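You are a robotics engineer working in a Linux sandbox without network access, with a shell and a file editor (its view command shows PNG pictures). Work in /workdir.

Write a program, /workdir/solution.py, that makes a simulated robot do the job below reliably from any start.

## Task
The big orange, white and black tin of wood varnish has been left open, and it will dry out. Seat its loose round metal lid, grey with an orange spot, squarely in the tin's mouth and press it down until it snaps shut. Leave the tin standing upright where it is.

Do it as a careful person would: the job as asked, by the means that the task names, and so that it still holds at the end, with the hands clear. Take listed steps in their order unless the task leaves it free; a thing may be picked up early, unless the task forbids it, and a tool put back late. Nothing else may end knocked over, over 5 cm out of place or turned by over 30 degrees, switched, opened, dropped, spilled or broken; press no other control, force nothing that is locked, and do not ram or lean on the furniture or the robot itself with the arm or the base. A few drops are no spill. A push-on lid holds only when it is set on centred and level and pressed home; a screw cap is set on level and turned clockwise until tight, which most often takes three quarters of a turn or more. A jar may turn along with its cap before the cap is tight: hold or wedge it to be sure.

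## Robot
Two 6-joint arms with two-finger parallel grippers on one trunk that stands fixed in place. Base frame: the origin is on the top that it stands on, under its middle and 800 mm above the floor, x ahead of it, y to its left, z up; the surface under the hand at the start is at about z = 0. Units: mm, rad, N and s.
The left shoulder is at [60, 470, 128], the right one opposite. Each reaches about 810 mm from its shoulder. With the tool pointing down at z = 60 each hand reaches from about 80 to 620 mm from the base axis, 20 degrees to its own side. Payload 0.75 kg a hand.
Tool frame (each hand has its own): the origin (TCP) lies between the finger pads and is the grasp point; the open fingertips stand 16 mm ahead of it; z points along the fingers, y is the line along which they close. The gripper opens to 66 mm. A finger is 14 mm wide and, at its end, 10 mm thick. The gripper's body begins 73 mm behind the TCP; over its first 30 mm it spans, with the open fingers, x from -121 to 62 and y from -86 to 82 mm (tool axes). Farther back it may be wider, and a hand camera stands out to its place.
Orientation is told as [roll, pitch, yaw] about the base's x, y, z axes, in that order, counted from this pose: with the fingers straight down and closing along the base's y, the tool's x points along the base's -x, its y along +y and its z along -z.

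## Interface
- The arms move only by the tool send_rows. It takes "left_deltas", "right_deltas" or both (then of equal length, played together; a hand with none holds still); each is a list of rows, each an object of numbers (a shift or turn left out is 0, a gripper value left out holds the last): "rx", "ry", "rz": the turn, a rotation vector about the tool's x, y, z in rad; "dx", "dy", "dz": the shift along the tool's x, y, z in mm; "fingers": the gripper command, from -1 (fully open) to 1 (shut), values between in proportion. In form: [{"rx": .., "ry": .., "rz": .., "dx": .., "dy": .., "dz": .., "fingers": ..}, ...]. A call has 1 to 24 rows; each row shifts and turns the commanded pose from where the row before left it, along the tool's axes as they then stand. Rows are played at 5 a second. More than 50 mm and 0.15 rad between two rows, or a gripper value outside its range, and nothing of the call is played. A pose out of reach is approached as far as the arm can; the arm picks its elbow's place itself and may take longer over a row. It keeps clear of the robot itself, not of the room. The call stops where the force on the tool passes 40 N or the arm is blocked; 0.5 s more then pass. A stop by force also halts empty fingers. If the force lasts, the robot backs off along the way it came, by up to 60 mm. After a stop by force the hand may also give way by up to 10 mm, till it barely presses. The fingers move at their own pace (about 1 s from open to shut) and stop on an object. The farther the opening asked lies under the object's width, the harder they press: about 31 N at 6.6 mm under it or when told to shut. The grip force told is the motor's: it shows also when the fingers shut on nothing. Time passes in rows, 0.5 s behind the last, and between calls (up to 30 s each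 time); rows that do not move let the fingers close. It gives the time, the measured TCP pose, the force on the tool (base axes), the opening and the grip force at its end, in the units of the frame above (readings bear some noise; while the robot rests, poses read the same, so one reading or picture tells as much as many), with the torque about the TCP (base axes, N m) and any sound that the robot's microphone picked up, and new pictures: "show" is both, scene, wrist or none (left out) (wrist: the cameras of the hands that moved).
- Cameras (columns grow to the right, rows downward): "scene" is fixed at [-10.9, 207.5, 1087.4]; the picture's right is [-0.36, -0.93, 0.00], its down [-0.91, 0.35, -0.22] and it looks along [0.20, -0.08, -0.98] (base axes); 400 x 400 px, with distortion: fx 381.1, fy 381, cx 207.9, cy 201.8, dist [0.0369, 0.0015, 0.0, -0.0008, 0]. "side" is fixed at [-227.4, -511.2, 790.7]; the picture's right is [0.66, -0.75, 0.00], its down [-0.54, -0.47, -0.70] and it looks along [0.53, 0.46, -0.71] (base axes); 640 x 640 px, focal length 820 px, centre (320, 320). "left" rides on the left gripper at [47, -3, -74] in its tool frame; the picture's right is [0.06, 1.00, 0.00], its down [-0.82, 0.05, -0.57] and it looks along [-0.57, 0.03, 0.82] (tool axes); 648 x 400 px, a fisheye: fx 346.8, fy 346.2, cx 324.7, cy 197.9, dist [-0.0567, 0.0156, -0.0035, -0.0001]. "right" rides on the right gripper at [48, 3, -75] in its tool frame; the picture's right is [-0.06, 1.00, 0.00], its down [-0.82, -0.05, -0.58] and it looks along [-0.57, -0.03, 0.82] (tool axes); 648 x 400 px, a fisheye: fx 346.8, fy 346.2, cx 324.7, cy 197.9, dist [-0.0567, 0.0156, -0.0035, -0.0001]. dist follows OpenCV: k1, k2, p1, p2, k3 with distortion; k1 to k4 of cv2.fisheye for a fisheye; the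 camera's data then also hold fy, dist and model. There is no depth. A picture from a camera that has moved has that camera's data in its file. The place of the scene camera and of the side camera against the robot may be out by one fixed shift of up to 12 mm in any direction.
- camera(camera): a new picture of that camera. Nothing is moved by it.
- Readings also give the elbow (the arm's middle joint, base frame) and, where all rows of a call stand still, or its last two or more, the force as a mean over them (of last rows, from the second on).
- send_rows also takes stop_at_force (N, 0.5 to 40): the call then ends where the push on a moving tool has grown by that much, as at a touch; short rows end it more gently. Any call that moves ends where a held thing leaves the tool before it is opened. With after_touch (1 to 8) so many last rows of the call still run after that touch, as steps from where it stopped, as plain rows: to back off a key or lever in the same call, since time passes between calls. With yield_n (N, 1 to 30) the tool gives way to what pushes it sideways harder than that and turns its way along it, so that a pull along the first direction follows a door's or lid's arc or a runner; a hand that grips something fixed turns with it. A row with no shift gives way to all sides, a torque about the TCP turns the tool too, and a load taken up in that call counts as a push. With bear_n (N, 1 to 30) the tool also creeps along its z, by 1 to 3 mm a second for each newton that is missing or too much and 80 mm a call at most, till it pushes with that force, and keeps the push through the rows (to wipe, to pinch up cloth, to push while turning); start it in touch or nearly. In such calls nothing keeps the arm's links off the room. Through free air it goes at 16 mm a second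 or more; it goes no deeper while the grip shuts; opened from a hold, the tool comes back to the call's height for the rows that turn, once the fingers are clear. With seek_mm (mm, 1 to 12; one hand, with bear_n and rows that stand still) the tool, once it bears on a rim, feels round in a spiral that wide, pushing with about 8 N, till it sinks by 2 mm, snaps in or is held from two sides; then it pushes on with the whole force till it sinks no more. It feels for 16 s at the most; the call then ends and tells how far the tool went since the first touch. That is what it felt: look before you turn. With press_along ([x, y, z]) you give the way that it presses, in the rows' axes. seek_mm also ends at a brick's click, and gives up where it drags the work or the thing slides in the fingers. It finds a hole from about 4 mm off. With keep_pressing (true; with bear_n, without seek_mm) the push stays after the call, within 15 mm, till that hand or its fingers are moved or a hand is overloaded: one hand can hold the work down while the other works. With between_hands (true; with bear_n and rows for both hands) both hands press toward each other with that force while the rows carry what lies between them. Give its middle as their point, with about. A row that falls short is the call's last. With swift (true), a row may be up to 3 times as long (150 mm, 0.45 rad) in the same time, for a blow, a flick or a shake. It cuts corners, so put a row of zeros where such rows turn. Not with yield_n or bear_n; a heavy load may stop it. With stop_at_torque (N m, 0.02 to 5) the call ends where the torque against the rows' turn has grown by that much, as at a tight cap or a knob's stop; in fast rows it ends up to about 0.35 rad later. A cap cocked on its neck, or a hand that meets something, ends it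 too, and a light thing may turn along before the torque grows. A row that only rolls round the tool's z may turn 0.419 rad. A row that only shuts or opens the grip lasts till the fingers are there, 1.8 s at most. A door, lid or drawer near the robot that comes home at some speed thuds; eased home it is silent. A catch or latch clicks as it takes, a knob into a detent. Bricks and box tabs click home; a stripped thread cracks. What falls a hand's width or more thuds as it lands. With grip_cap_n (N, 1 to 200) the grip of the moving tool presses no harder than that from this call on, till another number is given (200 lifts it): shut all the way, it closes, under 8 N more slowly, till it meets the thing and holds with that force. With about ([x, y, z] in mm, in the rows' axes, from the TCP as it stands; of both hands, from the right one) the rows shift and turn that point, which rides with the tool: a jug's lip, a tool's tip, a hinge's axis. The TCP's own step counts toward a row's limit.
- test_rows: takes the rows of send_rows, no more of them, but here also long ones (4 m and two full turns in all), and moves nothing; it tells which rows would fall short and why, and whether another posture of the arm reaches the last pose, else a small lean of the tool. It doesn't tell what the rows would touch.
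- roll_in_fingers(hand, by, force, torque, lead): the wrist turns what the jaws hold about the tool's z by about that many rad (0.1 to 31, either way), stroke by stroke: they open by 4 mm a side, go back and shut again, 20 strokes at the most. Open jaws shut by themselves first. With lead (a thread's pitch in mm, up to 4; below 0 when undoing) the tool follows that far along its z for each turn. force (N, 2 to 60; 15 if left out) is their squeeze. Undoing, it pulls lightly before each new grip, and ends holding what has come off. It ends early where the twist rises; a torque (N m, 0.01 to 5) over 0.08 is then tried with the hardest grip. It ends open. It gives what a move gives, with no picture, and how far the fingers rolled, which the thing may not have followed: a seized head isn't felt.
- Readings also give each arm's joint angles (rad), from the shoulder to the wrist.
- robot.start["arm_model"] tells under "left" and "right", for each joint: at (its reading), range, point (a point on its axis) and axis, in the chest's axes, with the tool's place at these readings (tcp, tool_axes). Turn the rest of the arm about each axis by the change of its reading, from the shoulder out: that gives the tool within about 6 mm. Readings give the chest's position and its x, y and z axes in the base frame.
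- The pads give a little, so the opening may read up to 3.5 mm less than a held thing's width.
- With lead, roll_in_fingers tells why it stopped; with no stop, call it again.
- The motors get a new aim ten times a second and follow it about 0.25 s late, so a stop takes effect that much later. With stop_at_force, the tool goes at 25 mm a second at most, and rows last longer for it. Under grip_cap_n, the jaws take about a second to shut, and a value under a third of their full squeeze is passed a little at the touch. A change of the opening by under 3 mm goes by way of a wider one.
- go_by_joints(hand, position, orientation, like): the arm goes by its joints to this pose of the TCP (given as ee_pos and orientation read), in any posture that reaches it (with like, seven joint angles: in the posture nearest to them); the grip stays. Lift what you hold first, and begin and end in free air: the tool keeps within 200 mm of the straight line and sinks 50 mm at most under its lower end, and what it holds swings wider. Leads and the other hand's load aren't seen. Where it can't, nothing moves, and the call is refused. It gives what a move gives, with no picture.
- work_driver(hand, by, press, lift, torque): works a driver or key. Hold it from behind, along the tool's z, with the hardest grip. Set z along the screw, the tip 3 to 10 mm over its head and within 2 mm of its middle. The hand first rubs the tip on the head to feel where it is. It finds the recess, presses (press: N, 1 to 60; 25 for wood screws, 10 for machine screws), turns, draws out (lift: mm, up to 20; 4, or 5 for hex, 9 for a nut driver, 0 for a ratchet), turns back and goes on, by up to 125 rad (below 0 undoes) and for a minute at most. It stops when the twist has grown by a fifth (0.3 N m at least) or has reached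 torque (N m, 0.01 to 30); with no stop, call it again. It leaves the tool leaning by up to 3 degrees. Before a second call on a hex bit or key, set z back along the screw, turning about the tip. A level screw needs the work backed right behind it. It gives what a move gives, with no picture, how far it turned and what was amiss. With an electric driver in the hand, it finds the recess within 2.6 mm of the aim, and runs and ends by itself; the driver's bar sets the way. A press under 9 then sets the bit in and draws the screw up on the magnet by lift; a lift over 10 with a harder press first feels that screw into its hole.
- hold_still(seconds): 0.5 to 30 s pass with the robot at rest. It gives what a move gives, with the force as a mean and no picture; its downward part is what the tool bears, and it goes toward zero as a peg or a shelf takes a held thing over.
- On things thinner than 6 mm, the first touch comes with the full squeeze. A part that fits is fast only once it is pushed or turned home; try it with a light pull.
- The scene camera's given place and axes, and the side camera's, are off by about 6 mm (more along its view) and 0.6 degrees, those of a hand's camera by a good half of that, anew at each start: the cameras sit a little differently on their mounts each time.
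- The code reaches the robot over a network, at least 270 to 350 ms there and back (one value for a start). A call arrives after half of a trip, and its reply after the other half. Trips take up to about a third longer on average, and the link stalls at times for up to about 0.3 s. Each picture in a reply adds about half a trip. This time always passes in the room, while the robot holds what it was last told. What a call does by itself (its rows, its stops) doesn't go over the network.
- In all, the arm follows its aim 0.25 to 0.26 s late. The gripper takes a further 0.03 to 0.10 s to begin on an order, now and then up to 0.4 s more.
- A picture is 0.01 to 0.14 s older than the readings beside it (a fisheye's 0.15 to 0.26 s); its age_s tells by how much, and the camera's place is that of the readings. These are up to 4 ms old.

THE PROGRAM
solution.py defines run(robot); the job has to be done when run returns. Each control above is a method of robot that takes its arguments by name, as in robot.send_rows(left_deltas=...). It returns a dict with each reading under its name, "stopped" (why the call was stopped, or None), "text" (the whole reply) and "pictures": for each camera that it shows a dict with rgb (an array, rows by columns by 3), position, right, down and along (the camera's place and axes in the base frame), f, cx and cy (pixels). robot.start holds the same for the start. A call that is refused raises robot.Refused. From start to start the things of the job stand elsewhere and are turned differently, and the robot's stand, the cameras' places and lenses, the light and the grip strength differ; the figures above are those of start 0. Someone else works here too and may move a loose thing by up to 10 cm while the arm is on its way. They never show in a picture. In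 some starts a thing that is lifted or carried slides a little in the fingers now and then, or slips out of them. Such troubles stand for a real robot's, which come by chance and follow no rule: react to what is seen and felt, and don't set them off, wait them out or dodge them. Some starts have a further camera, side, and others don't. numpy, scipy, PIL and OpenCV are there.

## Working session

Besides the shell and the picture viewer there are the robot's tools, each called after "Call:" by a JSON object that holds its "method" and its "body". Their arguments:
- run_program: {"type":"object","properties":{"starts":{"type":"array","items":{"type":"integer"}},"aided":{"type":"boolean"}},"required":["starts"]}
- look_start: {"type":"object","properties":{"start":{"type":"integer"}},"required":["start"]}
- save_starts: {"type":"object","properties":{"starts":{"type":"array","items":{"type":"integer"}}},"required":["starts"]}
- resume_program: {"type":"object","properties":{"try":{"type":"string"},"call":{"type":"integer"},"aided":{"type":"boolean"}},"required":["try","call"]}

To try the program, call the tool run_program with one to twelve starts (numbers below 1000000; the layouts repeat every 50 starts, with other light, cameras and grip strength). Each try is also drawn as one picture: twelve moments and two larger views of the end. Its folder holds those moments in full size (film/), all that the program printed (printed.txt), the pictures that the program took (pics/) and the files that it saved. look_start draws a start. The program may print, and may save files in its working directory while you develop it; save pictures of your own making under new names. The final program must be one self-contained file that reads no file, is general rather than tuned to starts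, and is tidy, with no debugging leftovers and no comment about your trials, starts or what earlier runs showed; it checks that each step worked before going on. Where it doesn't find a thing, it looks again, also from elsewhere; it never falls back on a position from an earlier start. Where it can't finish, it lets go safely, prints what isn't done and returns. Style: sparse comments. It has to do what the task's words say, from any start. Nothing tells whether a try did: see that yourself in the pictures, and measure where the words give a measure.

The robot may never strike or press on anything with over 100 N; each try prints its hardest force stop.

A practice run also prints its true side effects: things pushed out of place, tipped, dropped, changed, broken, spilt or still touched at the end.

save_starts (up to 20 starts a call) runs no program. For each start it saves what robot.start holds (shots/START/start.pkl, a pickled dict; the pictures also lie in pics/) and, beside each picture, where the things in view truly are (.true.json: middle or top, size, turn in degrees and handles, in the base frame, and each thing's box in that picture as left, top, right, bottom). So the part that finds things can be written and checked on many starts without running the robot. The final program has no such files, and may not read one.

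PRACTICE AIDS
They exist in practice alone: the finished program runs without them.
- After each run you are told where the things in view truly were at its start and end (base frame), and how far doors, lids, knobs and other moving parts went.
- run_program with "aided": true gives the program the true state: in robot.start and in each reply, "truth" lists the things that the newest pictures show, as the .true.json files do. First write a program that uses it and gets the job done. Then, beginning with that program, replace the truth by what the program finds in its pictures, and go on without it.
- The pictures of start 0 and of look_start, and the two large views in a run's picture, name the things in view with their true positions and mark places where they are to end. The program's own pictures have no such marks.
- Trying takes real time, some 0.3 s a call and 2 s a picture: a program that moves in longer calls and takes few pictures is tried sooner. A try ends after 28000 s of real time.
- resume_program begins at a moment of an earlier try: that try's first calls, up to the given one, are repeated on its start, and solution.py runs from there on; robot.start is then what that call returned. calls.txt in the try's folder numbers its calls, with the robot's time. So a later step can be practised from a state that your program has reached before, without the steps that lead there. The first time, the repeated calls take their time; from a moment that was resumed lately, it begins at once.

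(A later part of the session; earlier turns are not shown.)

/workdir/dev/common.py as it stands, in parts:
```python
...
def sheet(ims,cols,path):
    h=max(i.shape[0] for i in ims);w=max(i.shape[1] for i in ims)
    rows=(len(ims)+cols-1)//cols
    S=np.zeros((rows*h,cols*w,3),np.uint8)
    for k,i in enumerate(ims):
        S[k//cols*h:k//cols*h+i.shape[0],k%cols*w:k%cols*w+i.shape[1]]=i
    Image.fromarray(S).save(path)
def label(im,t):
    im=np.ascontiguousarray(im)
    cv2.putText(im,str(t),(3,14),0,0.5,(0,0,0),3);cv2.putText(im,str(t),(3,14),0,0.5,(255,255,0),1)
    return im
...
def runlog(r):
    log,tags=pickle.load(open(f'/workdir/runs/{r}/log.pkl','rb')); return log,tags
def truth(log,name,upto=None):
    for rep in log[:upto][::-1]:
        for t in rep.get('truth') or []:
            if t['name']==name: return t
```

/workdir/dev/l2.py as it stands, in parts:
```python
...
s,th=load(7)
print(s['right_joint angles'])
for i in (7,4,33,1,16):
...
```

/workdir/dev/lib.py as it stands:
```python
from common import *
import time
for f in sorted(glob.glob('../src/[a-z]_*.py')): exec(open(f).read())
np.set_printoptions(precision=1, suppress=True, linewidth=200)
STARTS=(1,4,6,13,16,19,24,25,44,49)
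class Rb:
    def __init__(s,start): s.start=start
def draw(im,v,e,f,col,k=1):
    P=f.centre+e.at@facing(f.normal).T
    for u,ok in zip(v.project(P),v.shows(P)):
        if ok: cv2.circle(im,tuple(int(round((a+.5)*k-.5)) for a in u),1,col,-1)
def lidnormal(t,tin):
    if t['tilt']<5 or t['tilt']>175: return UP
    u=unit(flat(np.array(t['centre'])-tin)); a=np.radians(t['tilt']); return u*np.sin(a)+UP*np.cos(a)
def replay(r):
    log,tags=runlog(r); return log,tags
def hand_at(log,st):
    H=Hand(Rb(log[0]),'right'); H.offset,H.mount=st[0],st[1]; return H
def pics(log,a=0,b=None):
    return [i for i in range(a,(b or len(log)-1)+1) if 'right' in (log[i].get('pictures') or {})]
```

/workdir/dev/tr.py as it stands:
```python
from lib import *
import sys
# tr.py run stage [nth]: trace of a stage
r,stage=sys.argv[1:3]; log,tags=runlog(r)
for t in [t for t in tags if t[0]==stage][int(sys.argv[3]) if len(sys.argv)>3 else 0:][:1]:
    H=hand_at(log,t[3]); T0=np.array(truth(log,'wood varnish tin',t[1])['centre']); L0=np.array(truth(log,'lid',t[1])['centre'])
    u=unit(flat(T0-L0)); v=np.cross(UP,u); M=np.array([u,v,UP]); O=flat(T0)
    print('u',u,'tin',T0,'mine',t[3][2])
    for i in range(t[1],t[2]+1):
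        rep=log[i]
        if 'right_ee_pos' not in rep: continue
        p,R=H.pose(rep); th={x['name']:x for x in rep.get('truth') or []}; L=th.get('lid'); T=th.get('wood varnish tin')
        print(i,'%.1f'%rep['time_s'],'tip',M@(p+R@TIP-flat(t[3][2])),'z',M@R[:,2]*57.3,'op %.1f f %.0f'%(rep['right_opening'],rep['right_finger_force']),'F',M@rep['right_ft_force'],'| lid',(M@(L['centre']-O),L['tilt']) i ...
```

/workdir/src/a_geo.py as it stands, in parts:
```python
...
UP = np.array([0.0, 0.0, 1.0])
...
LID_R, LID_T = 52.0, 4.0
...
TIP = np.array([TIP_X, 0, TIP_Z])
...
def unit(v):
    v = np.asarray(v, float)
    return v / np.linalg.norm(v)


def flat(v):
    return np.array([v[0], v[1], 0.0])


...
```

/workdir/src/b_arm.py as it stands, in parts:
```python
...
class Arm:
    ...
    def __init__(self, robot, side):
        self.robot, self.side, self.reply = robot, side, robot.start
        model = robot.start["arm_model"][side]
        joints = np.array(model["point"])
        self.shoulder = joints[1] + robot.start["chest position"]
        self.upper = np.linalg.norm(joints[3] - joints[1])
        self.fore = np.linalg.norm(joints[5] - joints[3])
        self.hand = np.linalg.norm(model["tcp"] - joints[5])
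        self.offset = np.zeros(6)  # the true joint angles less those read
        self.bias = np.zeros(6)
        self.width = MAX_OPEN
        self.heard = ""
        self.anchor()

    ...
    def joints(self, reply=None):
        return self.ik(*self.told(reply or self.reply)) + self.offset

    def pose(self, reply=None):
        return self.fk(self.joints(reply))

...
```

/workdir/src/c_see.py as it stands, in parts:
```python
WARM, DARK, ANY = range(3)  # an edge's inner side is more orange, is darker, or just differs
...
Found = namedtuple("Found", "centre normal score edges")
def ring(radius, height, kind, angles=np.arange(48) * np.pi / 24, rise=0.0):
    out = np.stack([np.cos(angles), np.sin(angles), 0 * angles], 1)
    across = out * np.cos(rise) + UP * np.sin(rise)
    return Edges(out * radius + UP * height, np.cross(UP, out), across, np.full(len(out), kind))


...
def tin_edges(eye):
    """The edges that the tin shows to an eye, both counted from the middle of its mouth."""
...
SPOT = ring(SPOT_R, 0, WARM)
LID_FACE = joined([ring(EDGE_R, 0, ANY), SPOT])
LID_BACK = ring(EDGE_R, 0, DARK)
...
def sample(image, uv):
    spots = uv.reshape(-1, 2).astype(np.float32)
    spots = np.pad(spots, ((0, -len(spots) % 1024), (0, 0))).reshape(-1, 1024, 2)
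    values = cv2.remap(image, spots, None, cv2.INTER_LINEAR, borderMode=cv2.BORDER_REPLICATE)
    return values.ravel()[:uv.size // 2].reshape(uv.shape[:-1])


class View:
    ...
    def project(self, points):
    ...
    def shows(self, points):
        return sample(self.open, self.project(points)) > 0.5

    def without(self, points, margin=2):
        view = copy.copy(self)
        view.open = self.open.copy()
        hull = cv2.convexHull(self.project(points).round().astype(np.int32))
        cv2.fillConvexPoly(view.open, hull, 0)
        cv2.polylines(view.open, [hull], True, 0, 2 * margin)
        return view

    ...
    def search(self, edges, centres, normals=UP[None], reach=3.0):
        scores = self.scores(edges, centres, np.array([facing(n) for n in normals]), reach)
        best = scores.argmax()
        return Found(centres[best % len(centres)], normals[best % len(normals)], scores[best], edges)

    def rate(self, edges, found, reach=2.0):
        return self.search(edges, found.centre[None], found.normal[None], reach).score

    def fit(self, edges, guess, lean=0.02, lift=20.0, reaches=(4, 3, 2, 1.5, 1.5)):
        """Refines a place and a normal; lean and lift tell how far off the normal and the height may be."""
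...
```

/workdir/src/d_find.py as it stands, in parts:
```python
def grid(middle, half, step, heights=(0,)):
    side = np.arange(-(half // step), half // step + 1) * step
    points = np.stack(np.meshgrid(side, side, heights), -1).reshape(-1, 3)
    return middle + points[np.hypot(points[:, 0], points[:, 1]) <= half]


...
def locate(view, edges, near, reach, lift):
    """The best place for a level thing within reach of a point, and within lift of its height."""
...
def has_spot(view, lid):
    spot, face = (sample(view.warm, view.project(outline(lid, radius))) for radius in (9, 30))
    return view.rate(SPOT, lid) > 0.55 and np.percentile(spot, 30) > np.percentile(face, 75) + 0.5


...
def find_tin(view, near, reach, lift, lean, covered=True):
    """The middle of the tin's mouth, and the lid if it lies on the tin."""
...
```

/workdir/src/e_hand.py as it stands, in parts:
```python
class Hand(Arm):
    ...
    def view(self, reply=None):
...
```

View /workdir/dev/v.png

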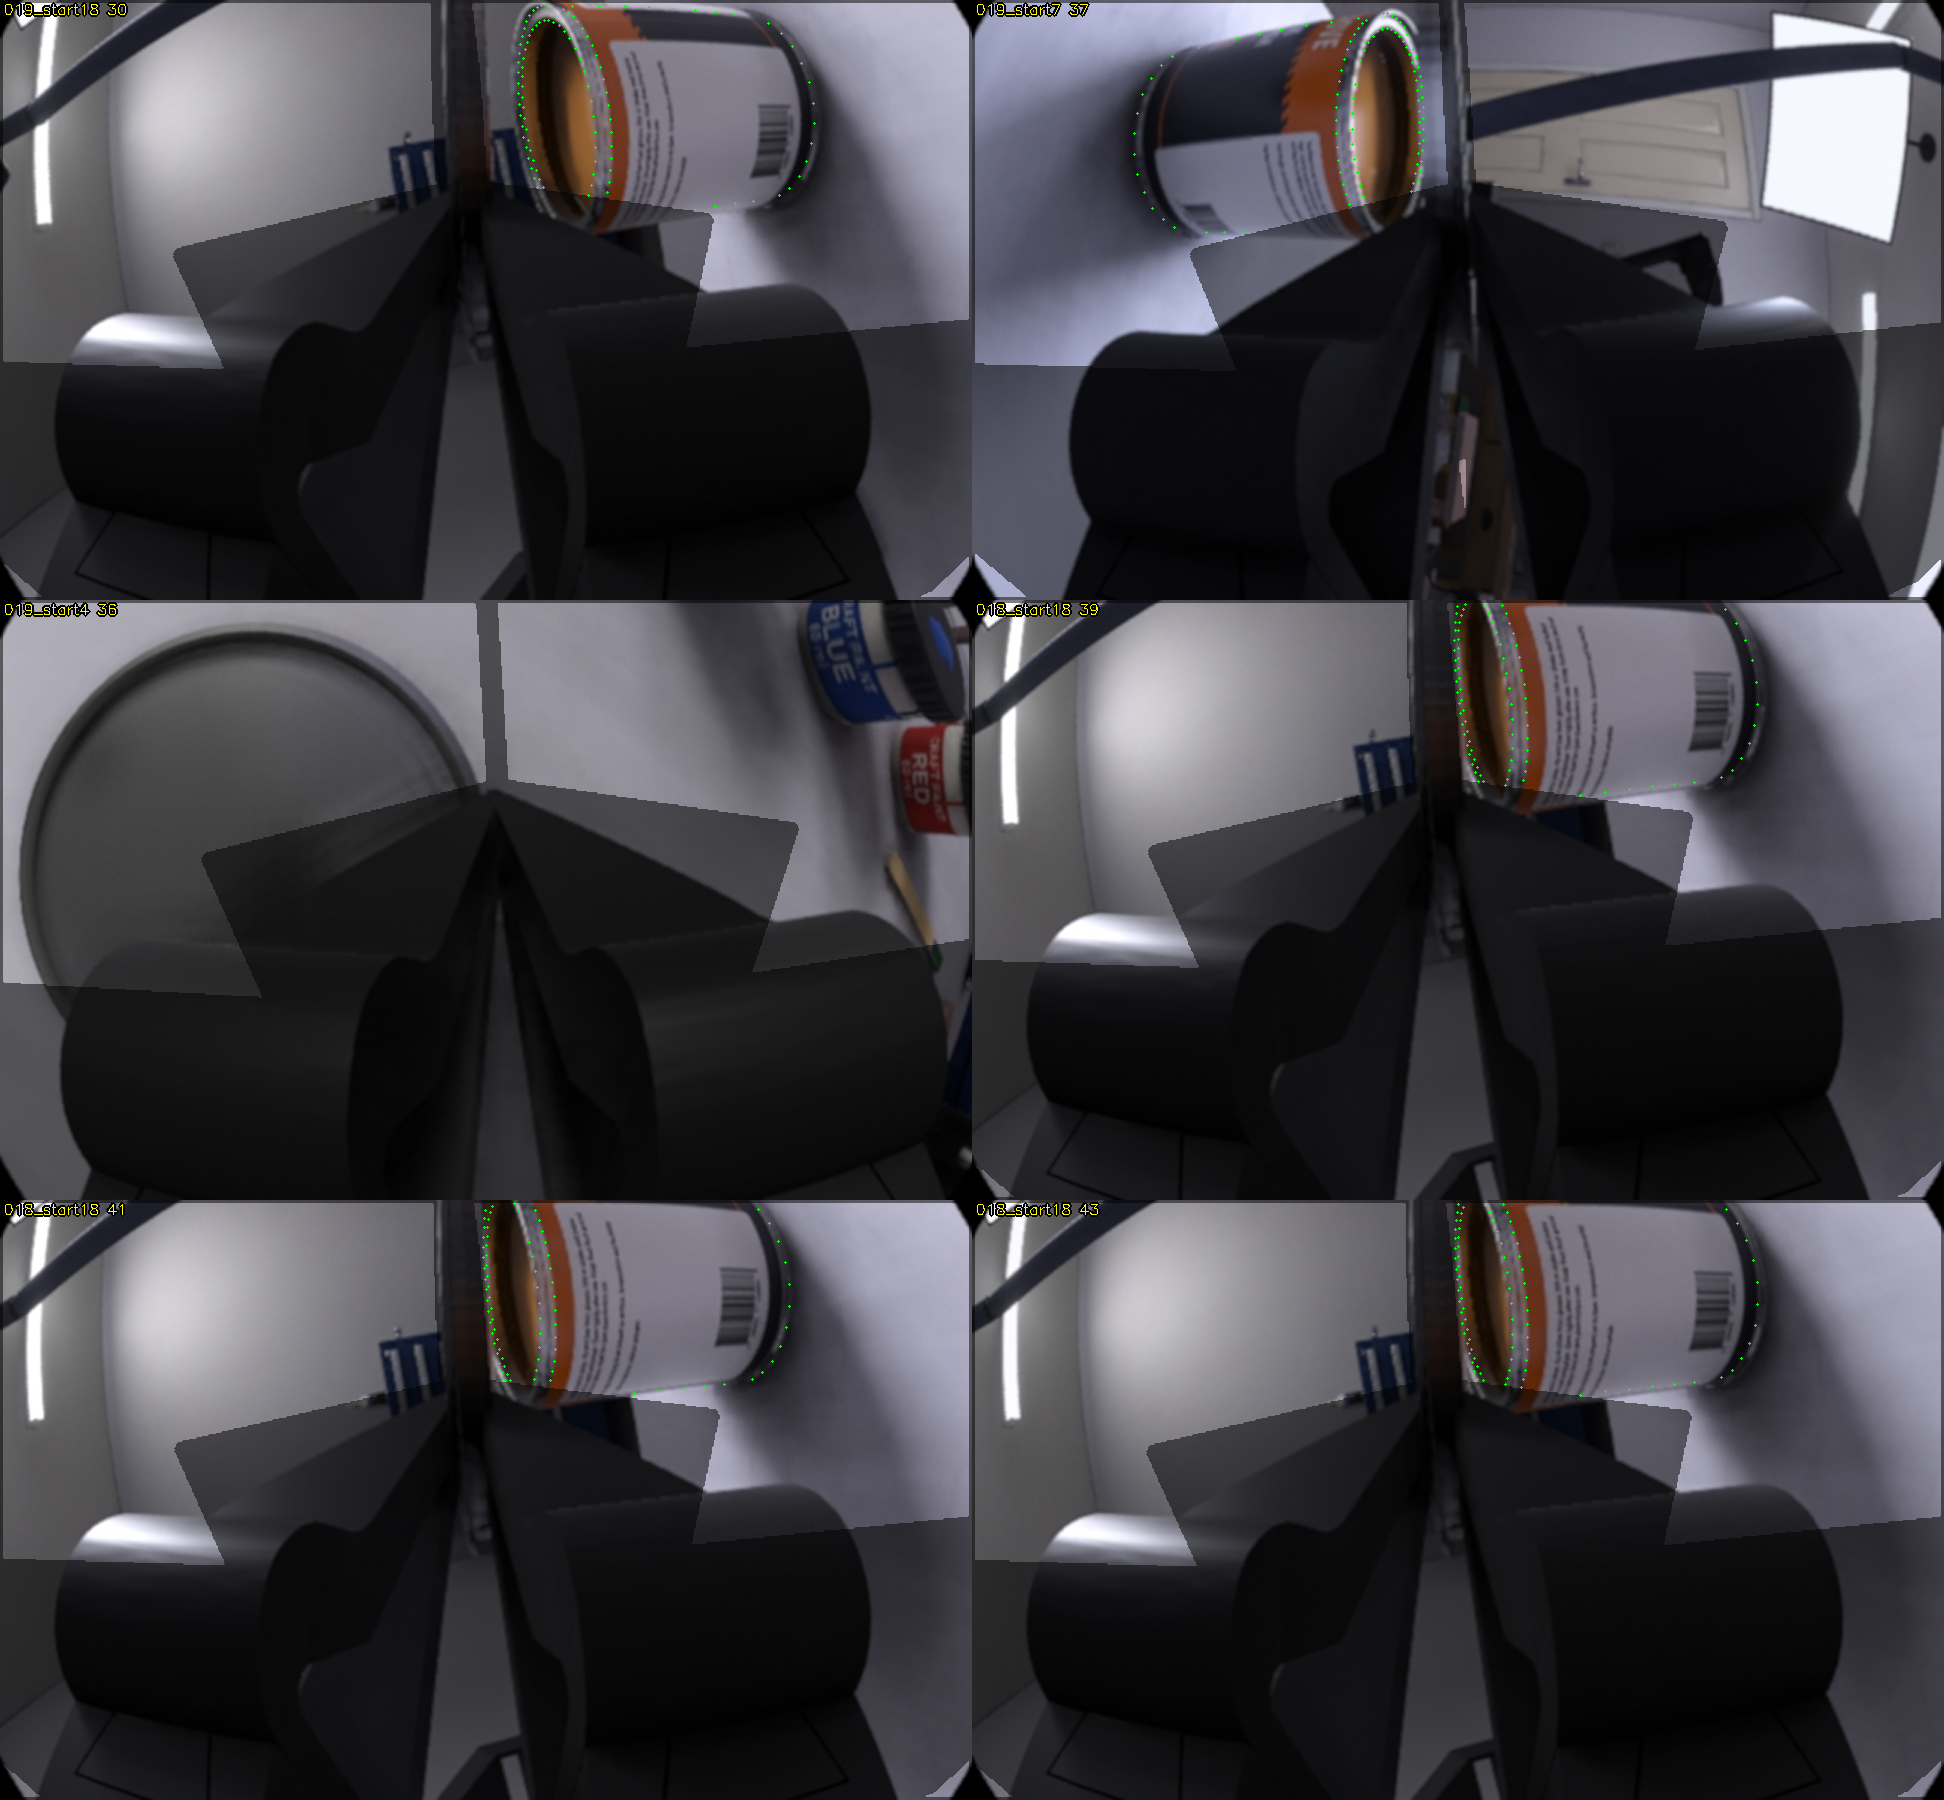

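```bash
cd /workdir/dev && cat > t1.py <<'EOF'
from lib import *
log,tags=runlog('019_start18'); t=[t for t in tags if t[0]=='lay'][0]
H=hand_at(log,t[3]); i=30; v=H.view(log[i]); p,R=H.pose(log[i])
load=TIP+[0,0,30]+ring(LID_R,0,ANY).at[:,[0,2,1]]
v=v.without(p+load@R.T,6)
out=-unit(flat(R[:,2])); mid=p+R@(TIP+[0,0,30])
print('x axis',R[:,0])
for back in (70,90,110,130):
  for up in (55,80,105,130):
    s=[]
    for side in (-10,0,10,20,30):
        top=mid-out*back-UP*up-R[:,0]*side
        e=tin_edges(v.eye-top); s.append(v.shows(top+e.at).mean())
    print(back,up,np.array(s)*100)
EOF
python3 t1.py; cat ../runs/019_start14/printed.txt ../runs/019_start4/printed.txt
cat > t2.py <<'EOF'
from lib import *
log,tags=runlog('019_start14'); t=[t for t in tags if t[0]=='survey'][0]
H=hand_at(log,t[3]); ims=[]
T=np.array(truth(log,'wood varnish tin')['centre']); L=truth(log,'lid'); print(T,L, t[3][2])
for i in pics(log,t[1],t[2])[:6]:
    v=H.view(log[i]); im=log[i]['pictures']['right']['rgb'].copy()
    c=np.array(L['centre'])-flat(T)+flat(t[3][2]); n=lidnormal(L,T); f=Found(c+n,n,0,LID_FACE)
    g=v.fit(LID_FACE,v.search(LID_FACE,grid(c,8,2,(-4,-2,0,2,4)),n[None],2),.05,2.)
    print(i,g.centre-c,'%.2f'%g.score,has_spot(v,g),'spot %.2f'%v.rate(SPOT,g),'facing %.2f'%(unit(v.eye-c)@n))
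    draw(im,v,LID_FACE,f,(0,255,0)); ims.append(label(im,i))
sheet(ims,2,'v.png')
EOF
rm -f v.png; python3 t2.py
```

```text
x axis [ 0.5  0.9 -0. ]
70 55 [64.4 60.6 61.4 70.5 65.9]
70 80 [67.4 71.2 72.7 75.8 71.2]
70 105 [68.9 76.5 87.9 86.4 84.1]
70 130 [71.2 80.3 94.7 97.7 93.9]
90 55 [65.9 70.5 65.2 75.  69.7]
90 80 [65.9 72.7 78.  81.1 74.2]
90 105 [68.2 75.  86.4 88.6 80.3]
90 130 [68.9 76.5 92.4 97.  91.7]
110 55 [65.2 71.2 77.3 80.3 72. ]
110 80 [65.9 72.7 81.8 87.1 78.8]
110 105 [65.9 73.5 85.6 97.  85.6]
110 130 [ 68.2  75.8  88.6 100.   95.5]
130 55 [64.4 71.2 81.1 89.4 78.8]
130 80 [64.4 71.2 81.1 96.2 85.6]
130 105 [65.2 72.7 81.8 98.5 95.5]
130 130 [ 65.9  73.5  85.6 100.  100. ]
prepare 7 off [-0.  -0.3 -0.8 -0.1 -0.5  2.3]
survey 21 
Setback: the lid is nowhere to be seen
survey 38 
Setback: the lid is nowhere to be seen
survey 53 
Setback: the lid is nowhere to be seen
survey 69 
Setback: the lid is nowhere to be seen
Not done.
prepare 8 off [ 0.  -0.5 -0.4 -0.9  2.8  1.5]
survey 9 B [125.2  97.3   3. ] t0 home [-0.9 -0.6] | [124.  98.   2.] t180
drag 17 
survey 18 B [110.9  40.4   3. ] t0 home [-0.7  0.1] | [110.  42.   2.] t180
look_close 19 fix [0.7 1.1 1. ] 0.88
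raise_flat 33 open 2.3
STOP 36 stopped in row 16 (right hand): the held thing left the tool; the commanded pose is now the measured one
lay 36 
Setback: the arm was stopped: stopped in row 16 (right hand): the held thing left the tool; the commanded pose is now the measured one
survey 41 B [ 94.7 139.6  16.4] t1 home [-21.8  -8.2] | [ 96. 154.   2.] t180
drag 48 
survey 50 B [118.6  47.1   3. ] t1 home [-21.4  -7.8] | [118.  48.   2.] t180
drag 57 
survey 58 B [109.7  29.3   3. ] t0 home [-21.3  -7.9] | [109.  30.   2.] t180
look_close 59 
raise_flat 59 open 48.0
Setback: the lid isn't where it was
survey 61 B [109.8  29.3   3. ] t0 home [-21.5  -7.6] | [109.  30.   2.] t180
look_close 62 
raise_flat 62 open 48.1
Setback: the lid isn't where it was
survey 64 B [109.8  29.4   3. ] t0 home [-21.5  -7.8] | [109.  30.   2.] t180
look_close 65 
raise_flat 65 open 47.9
Setback: the lid isn't where it was
Not done.
[ 158. -190.   59.] {'name': 'lid', 'centre': [193.0, -129.0, 49.0], 'size': [105.0, 105.0, 4.0], 'yaw': 154.0, 'tilt': 72, 'foot_top_z': [-20.0, 119.0]} [ 161.5 -191.6  117. ]
8 [0.  2.9 2.3] 0.25 False spot 0.51 facing 0.09
9 [-2.2  5.2  2.8] 0.71 True spot 0.76 facing 0.11
11 [ 5.6 -0.6  4.4] 0.32 False spot 0.49 facing -0.45
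13 [ 3.8 -4.9  4. ] 0.22 False spot 0.20 facing -0.50
16 [ 0.3  0.8 -3.1] 0.25 False spot 0.53 facing 0.09
17 [-1.   4.3  2.4] 0.65 True spot 0.73 facing 0.10
```

View /workdir/dev/v.png

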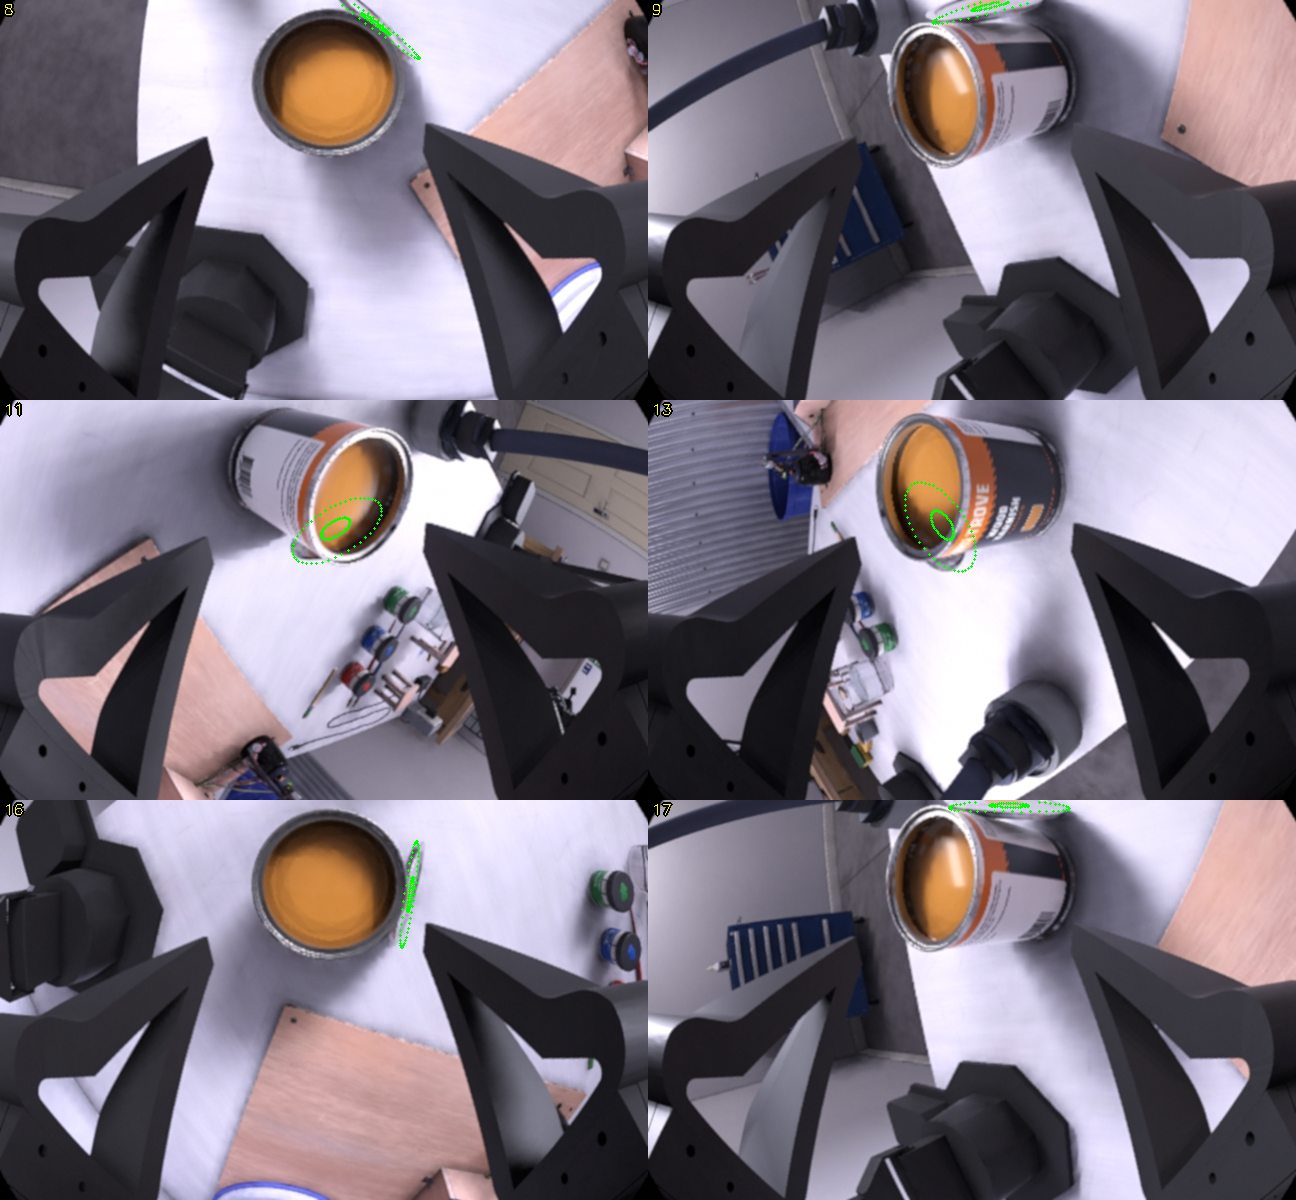

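```bash
cd /workdir/dev && cat > t3.py <<'EOF'
from lib import *
log,tags=runlog('019_start4'); ims=[]
for t in [t for t in tags if t[0]=='look_close'][:2]:
    H=hand_at(log,t[3]); i=t[2]; v=H.view(log[i]); L=truth(log,'lid',i+1); T=flat(truth(log,'wood varnish tin',i+1)['centre'])
    c=np.array(L['centre'])-T+flat(t[3][2])+UP
    lid=v.fit(LID_BACK,locate(v,LID_BACK,c,20,12),.02,3)
    face=v.project(grid(lid.centre,36,6)); seen=sample(v.open,face)>.5
    print(i,lid.centre-c,lid.score,seen.mean(),np.ptp(sample(v.warm,face)[seen]))
    im=log[i]['pictures']['right']['rgb'].copy(); im[v.open<.5]//=2; draw(im,v,LID_BACK,lid,(0,255,0)); ims.append(label(im,i))
log,tags=runlog('019_start18')
for t in [t for t in tags if t[0]=='survey'][1:3]:
    H=hand_at(log,t[3]); i=t[2]; v=H.view(log[i]); tin,lid=find_tin(v,t[3][2],110,12,.04)
    print(i,tin.centre,tin.score,lid.centre-tin.centre,np.degrees(lid.normal),lid.score)
    im=cv2.resize(log[i]['pictures']['right']['rgb'],None,fx=2.5,fy=2.5,interpolation=cv2.INTER_CUBIC); draw(im,v,tin.edges,tin,(0,255,0),2.5); draw(im,v,lid.edges,lid,(255,0,0),2.5)
    ims.append(label(im[:440,486:486+648],i))
sheet(ims,2,'v.png')
EOF
rm -f v.png; python3 t3.py; python3 tr.py 019_start4 raise_flat | tail -5; python3 tr.py 019_start4 lay
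```

```text
19 [ 1.6 -0.5  1. ] 0.8823529411764706 0.831858407079646 0.9333565
59 [1.3 0.3 0.2] 0.8823529411764706 0.8407079646017699 2.0364294
36 [  87.3 -214.7  119.7] 0.39223437309265136 [ 3.8 -1.4  3.1] [ 2.3 -2.3 57.2] 0.8757403564453125
42 [  78.4 -207.9  120.4] 0.4920294761657715 [ 5.6 -4.   3.3] [ 0.8 -1.6 57.3] 0.8489234161376953
29 85.5 tip [-83.1  -0.1  98.9] z [ 42.5  -0.7 -38.4] op 48.1 f 0 F [16.9 10.  -0.8] | lid (array([-72. ,  -3.6,  43. ]), 126) tin (array([15.8, -0.7, 59. ]), 0)
30 87.0 tip [-83.9  -0.2  99.3] z [ 42.6  -0.7 -38.3] op 48.1 f 0 F [16.8 10.2 -0.5] | lid (array([-72. ,  -3.6,  43. ]), 126) tin (array([15.8, -0.7, 59. ]), 0)
31 88.6 tip [-76.5   1.6  78.6] z [ 40.1  -0.3 -40.9] op 48.1 f 0 F [-18.  -11.   -2.8] | lid (array([-72.9,  -3.2,  39. ]), 133) tin (array([15.8, -0.7, 59. ]), 0)
32 91.3 tip [-95.   -0.3  67.3] z [ 37.9  -0.7 -42.9] op 2.7 f 26 F [16.2  8.9  3.1] | lid (array([-71.4,  -4.8,  39. ]), 133) tin (array([22.5, -0. , 59. ]), 0)
33 93.8 tip [-123.2    0.1  105.9] z [ 38.2  -0.4 -42.7] op 2.3 f 25 F [19.9 10.5 -2.4] | lid (array([-100.2,   -4.6,   77. ]), 132) tin (array([22.5, -0. , 59. ]), 0)
u [-0.9 -0.4  0. ] tin [ 122. -160.   59.] mine [ 135.6 -152.4  117. ]
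34 95.6 tip [-124.7    2.9  188.3] z [ 38.2  -2.4 -42.7] op 2.3 f 25 F [ 16.7   7.1 -11.2] | lid (array([-125.8,   -2. ,  159. ]), 132) tin (array([ 0.,  0., 59.]), 0)
35 96.7 tip [-124.8    2.7  188.7] z [ 38.2  -2.6 -42.6] op 2.3 f 25 F [ 9.3  1.3 -9.8] | lid (array([-126.2,   -2.9,  160. ]), 132) tin (array([ 0.,  0., 59.]), 0)
36 100.7 tip [-175.2 -117.7   14.3] z [-15.4 -28.1 -47.5] op 0.0 f 18 F [-11.2 -11.1  -5.6] | lid (array([-149. , -105.1,    2. ]), 180) tin (array([ 0.,  0., 59.]), 0)
```

View /workdir/dev/v.png

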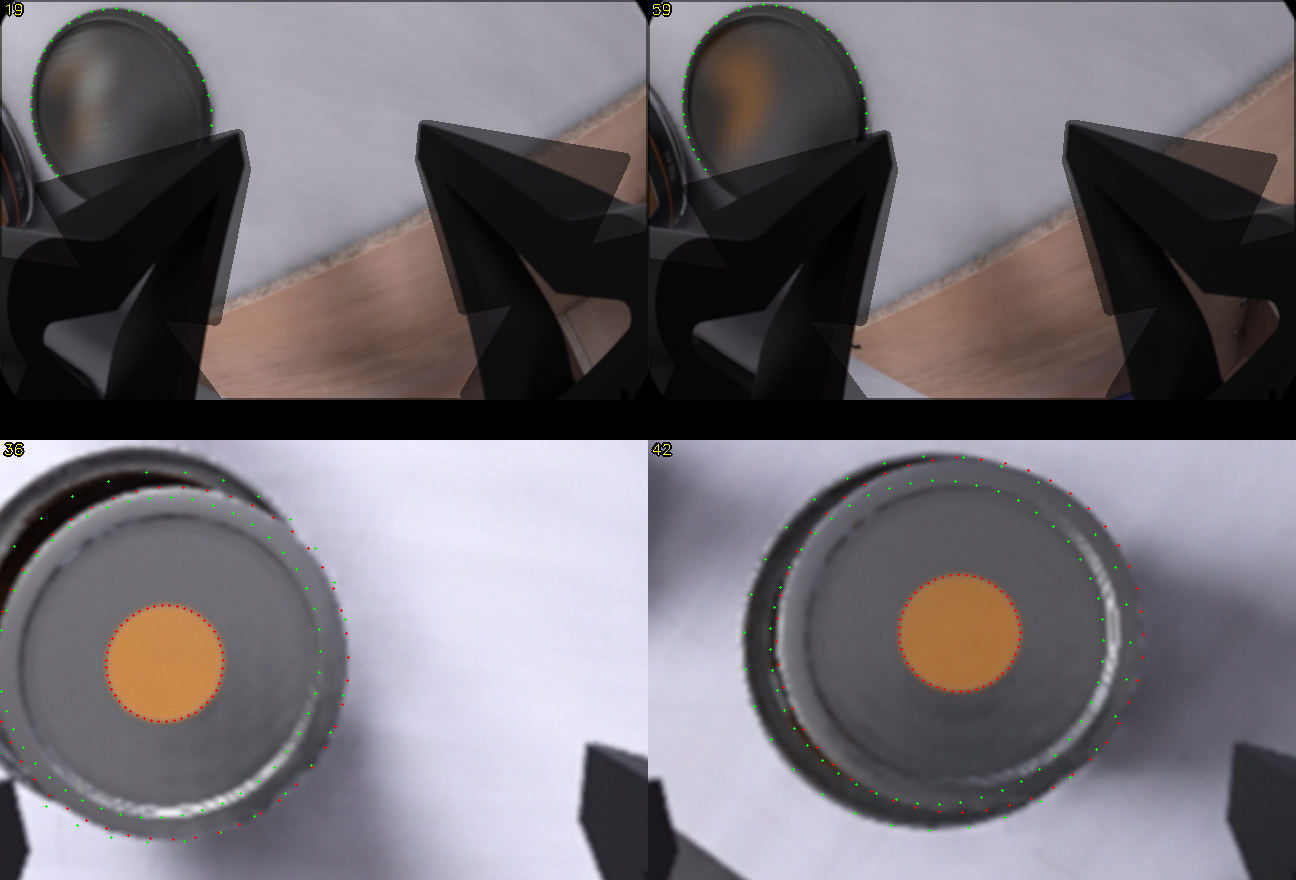

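```bash
cd /workdir/dev && sed -n 33,38p ../runs/019_start4/calls.txt | cut -c1-400; cat > t4.py <<'EOF'
from lib import *
log,tags=runlog('019_start4'); t=[t for t in tags if t[0]=='lay'][0]
H=hand_at(log,t[3])
np.set_printoptions(precision=2)
for i in range(33,38):
    print(i,log[i]['right_joint angles'],H.joints(log[i]),log[i]['right_ee_pos']); print(log[i]['text'][:300].replace('\n',' | '))
EOF
python3 t4.py
```

```text
33 93.8 s send_rows
34 95.6 s send_rows
35 96.7 s send_rows
36 100.7 s send_rows
37 102.5 s send_rows
38 107.2 s send_rows
33 [0.895, 0.663, 0.0, 1.133, 0.4, 1.939, 2.131] [ 0.9   0.85 -0.64  0.38  1.99  2.16] [263.6, -100.3, 109.3]
time_s: 93.8 | left_ee_pos: [307.6, 452.0, 313.7] | left_orientation: [-0.007, -0.019, 0.0] | left_ft_force: [0.7, 0.4, 0.7] | left_torque: [-0.02, 0.04, -0.04] | left_opening: 65.9 | left_finger_force: 0.0 | left_joint angles: [0.066, -0.34, 0.0, 1.632, 0.007, 1.833, 0.068] | left_elbow: [15.3, 470.4, 430.6] | right
34 [0.892, 0.641, 0.0, 0.897, 0.471, 2.169, 2.258] [ 0.89  0.83 -0.88  0.46  2.22  2.28] [264.6, -96.9, 192.2]
time_s: 95.6 | left_ee_pos: [307.6, 452.0, 313.7] | left_orientation: [-0.007, -0.019, 0.0] | left_ft_force: [0.8, 0.0, 0.3] | left_torque: [-0.04, 0.01, -0.05] | left_opening: 65.9 | left_finger_force: 0.1 | left_joint angles: [0.066, -0.34, 0.0, 1.632, 0.007, 1.833, 0.068] | left_elbow: [15.3, 470.4, 430.6] | right
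35 [0.892, 0.641, 0.0, 0.897, 0.475, 2.169, 2.257] [ 0.89  0.83 -0.88  0.46  2.22  2.28] [264.6, -96.7, 192.6]
time_s: 96.7 | left_ee_pos: [307.6, 452.0, 313.7] | left_orientation: [-0.007, -0.019, 0.0] | left_ft_force: [0.3, 0.3, 0.8] | left_torque: [-0.04, 0.02, -0.02] | left_opening: 65.9 | left_finger_force: 0.0 | left_joint angles: [0.066, -0.34, 0.0, 1.632, 0.007, 1.833, 0.068] | left_elbow: [15.3, 470.4, 430.6] | right
36 [1.119, 0.429, 0.0, 1.822, 0.546, 0.342, 1.634] [1.12 0.62 0.05 0.53 0.39 1.66] [257.1, 15.0, 24.1]
time_s: 100.7 | left_ee_pos: [307.6, 452.0, 313.7] | left_orientation: [-0.007, -0.019, 0.0] | left_ft_force: [0.9, 0.4, 0.5] | left_torque: [-0.03, 0.01, -0.04] | left_opening: 65.9 | left_finger_force: 0.1 | left_joint angles: [0.066, -0.34, 0.0, 1.632, 0.007, 1.833, 0.068] | left_elbow: [15.3, 470.4, 430.6] | righ
37 [1.063, 0.265, 0.0, 1.925, 0.478, 0.38, 1.637] [1.06 0.45 0.15 0.46 0.43 1.66] [270.3, -22.4, 66.5]
time_s: 102.5 | left_ee_pos: [307.6, 452.0, 313.7] | left_orientation: [-0.007, -0.019, 0.0] | left_ft_force: [0.8, -0.1, 0.5] | left_torque: [0.01, -0.03, -0.05] | left_opening: 65.9 | left_finger_force: 0.0 | left_joint angles: [0.066, -0.34, 0.0, 1.632, 0.007, 1.833, 0.068] | left_elbow: [15.3, 470.4, 430.6] | rig
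```

```bash
cd /workdir/dev && cat > t4.py <<'EOF'
from lib import *
log,tags=runlog('019_start4')
for i in range(34,37):
    print(i,[k for k in log[i] if not k.startswith(('left_','right_'))], log[i]['stopped']); print([l for l in log[i]['text'].split('\n') if not l.startswith(('left_','right_','chest'))])
print(log[0]['arm_model']['right']['range'])
import collections
seen=collections.Counter()
import re
for r in glob.glob('../runs/*/log.pkl'):
    try: lg=pickle.load(open(r,'rb'))
    except Exception: continue
    lg=lg[0] if isinstance(lg,tuple) else lg
    for rep in lg:
        if isinstance(rep,dict) and 'text' in rep:
            for l in rep['text'].split('\n'):
                if not l.startswith(('left_','right_','chest','time_s','truth')): seen[re.sub(r'[-\d.]+','#',l)[:230]]+=1
for k,n in seen.most_common(22): print(n,k)
EOF
python3 t4.py
```

```text
34 ['stopped', 'text', 'time_s', 'right hand out of reach, approached as far as the arm can', "right joints allow a turn about the tool's z of", 'chest position', 'chest axes', 'truth', 'pictures'] None
['time_s: 95.6', 'right hand out of reach, approached as far as the arm can: row 4 (row 4: joint 5 at its end (1 is at the shoulder); short by 24.0 mm and 0.0 rad)', "right joints allow a turn about the tool's z of: [0.698, -5.236]"]
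35 ['stopped', 'text', 'time_s', 'right hand out of reach, approached as far as the arm can', "right joints allow a turn about the tool's z of", 'chest position', 'chest axes', 'truth', 'pictures'] None
['time_s: 96.7', 'right hand out of reach, approached as far as the arm can: row 1 (row 1: joint 5 at its end (1 is at the shoulder); short by 16.0 mm and 0.052 rad)', "right joints allow a turn about the tool's z of: [0.698, -5.236]"]
36 ['stopped', 'text', 'time_s', "right joints allow a turn about the tool's z of", 'chest position', 'chest axes', 'stopped in row 16 (right hand)', 'truth', 'pictures'] stopped in row 16 (right hand): the held thing left the tool; the commanded pose is now the measured one
['time_s: 100.7', "right joints allow a turn about the tool's z of: [1.396, -4.712]", 'stopped in row 16 (right hand): the held thing left the tool; the commanded pose is now the measured one']
[[-3.05433, 3.05433], [-1.81514, 1.22173], [0.0, 0.0], [0.03491, 3.10669], [-3.05433, 3.05433], [-1.8326, 2.19911], [-3.05433, 3.05433]]
626 right joints allow a turn about the tool's z of: [#, #]
120 stops so far: #, the hardest at # N
25 taken
23 left joints allow a turn about the tool's z of: [#, #]
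7 stopped in row # (right hand): the force on the tool passed its limit at # N (the readings are from after the stop); the commanded pose is now the measured one
7 every row is in reach
4 left hand out of reach, approached as far as the arm can: row # (row #: joint # at its end (# is at the shoulder); short by # mm and # rad)
3 heard: snap
3 right hand would fall short: row # (row #: joint # at its end (# is at the shoulder); short by # mm and # rad; another posture of the arm reaches the last pose)
2 right hand out of reach, approached as far as the arm can: row # (row #: joint # at its end (# is at the shoulder); short by # mm and # rad)
1 stopped in row # (right hand): the held thing left the tool; the commanded pose is now the measured one
```

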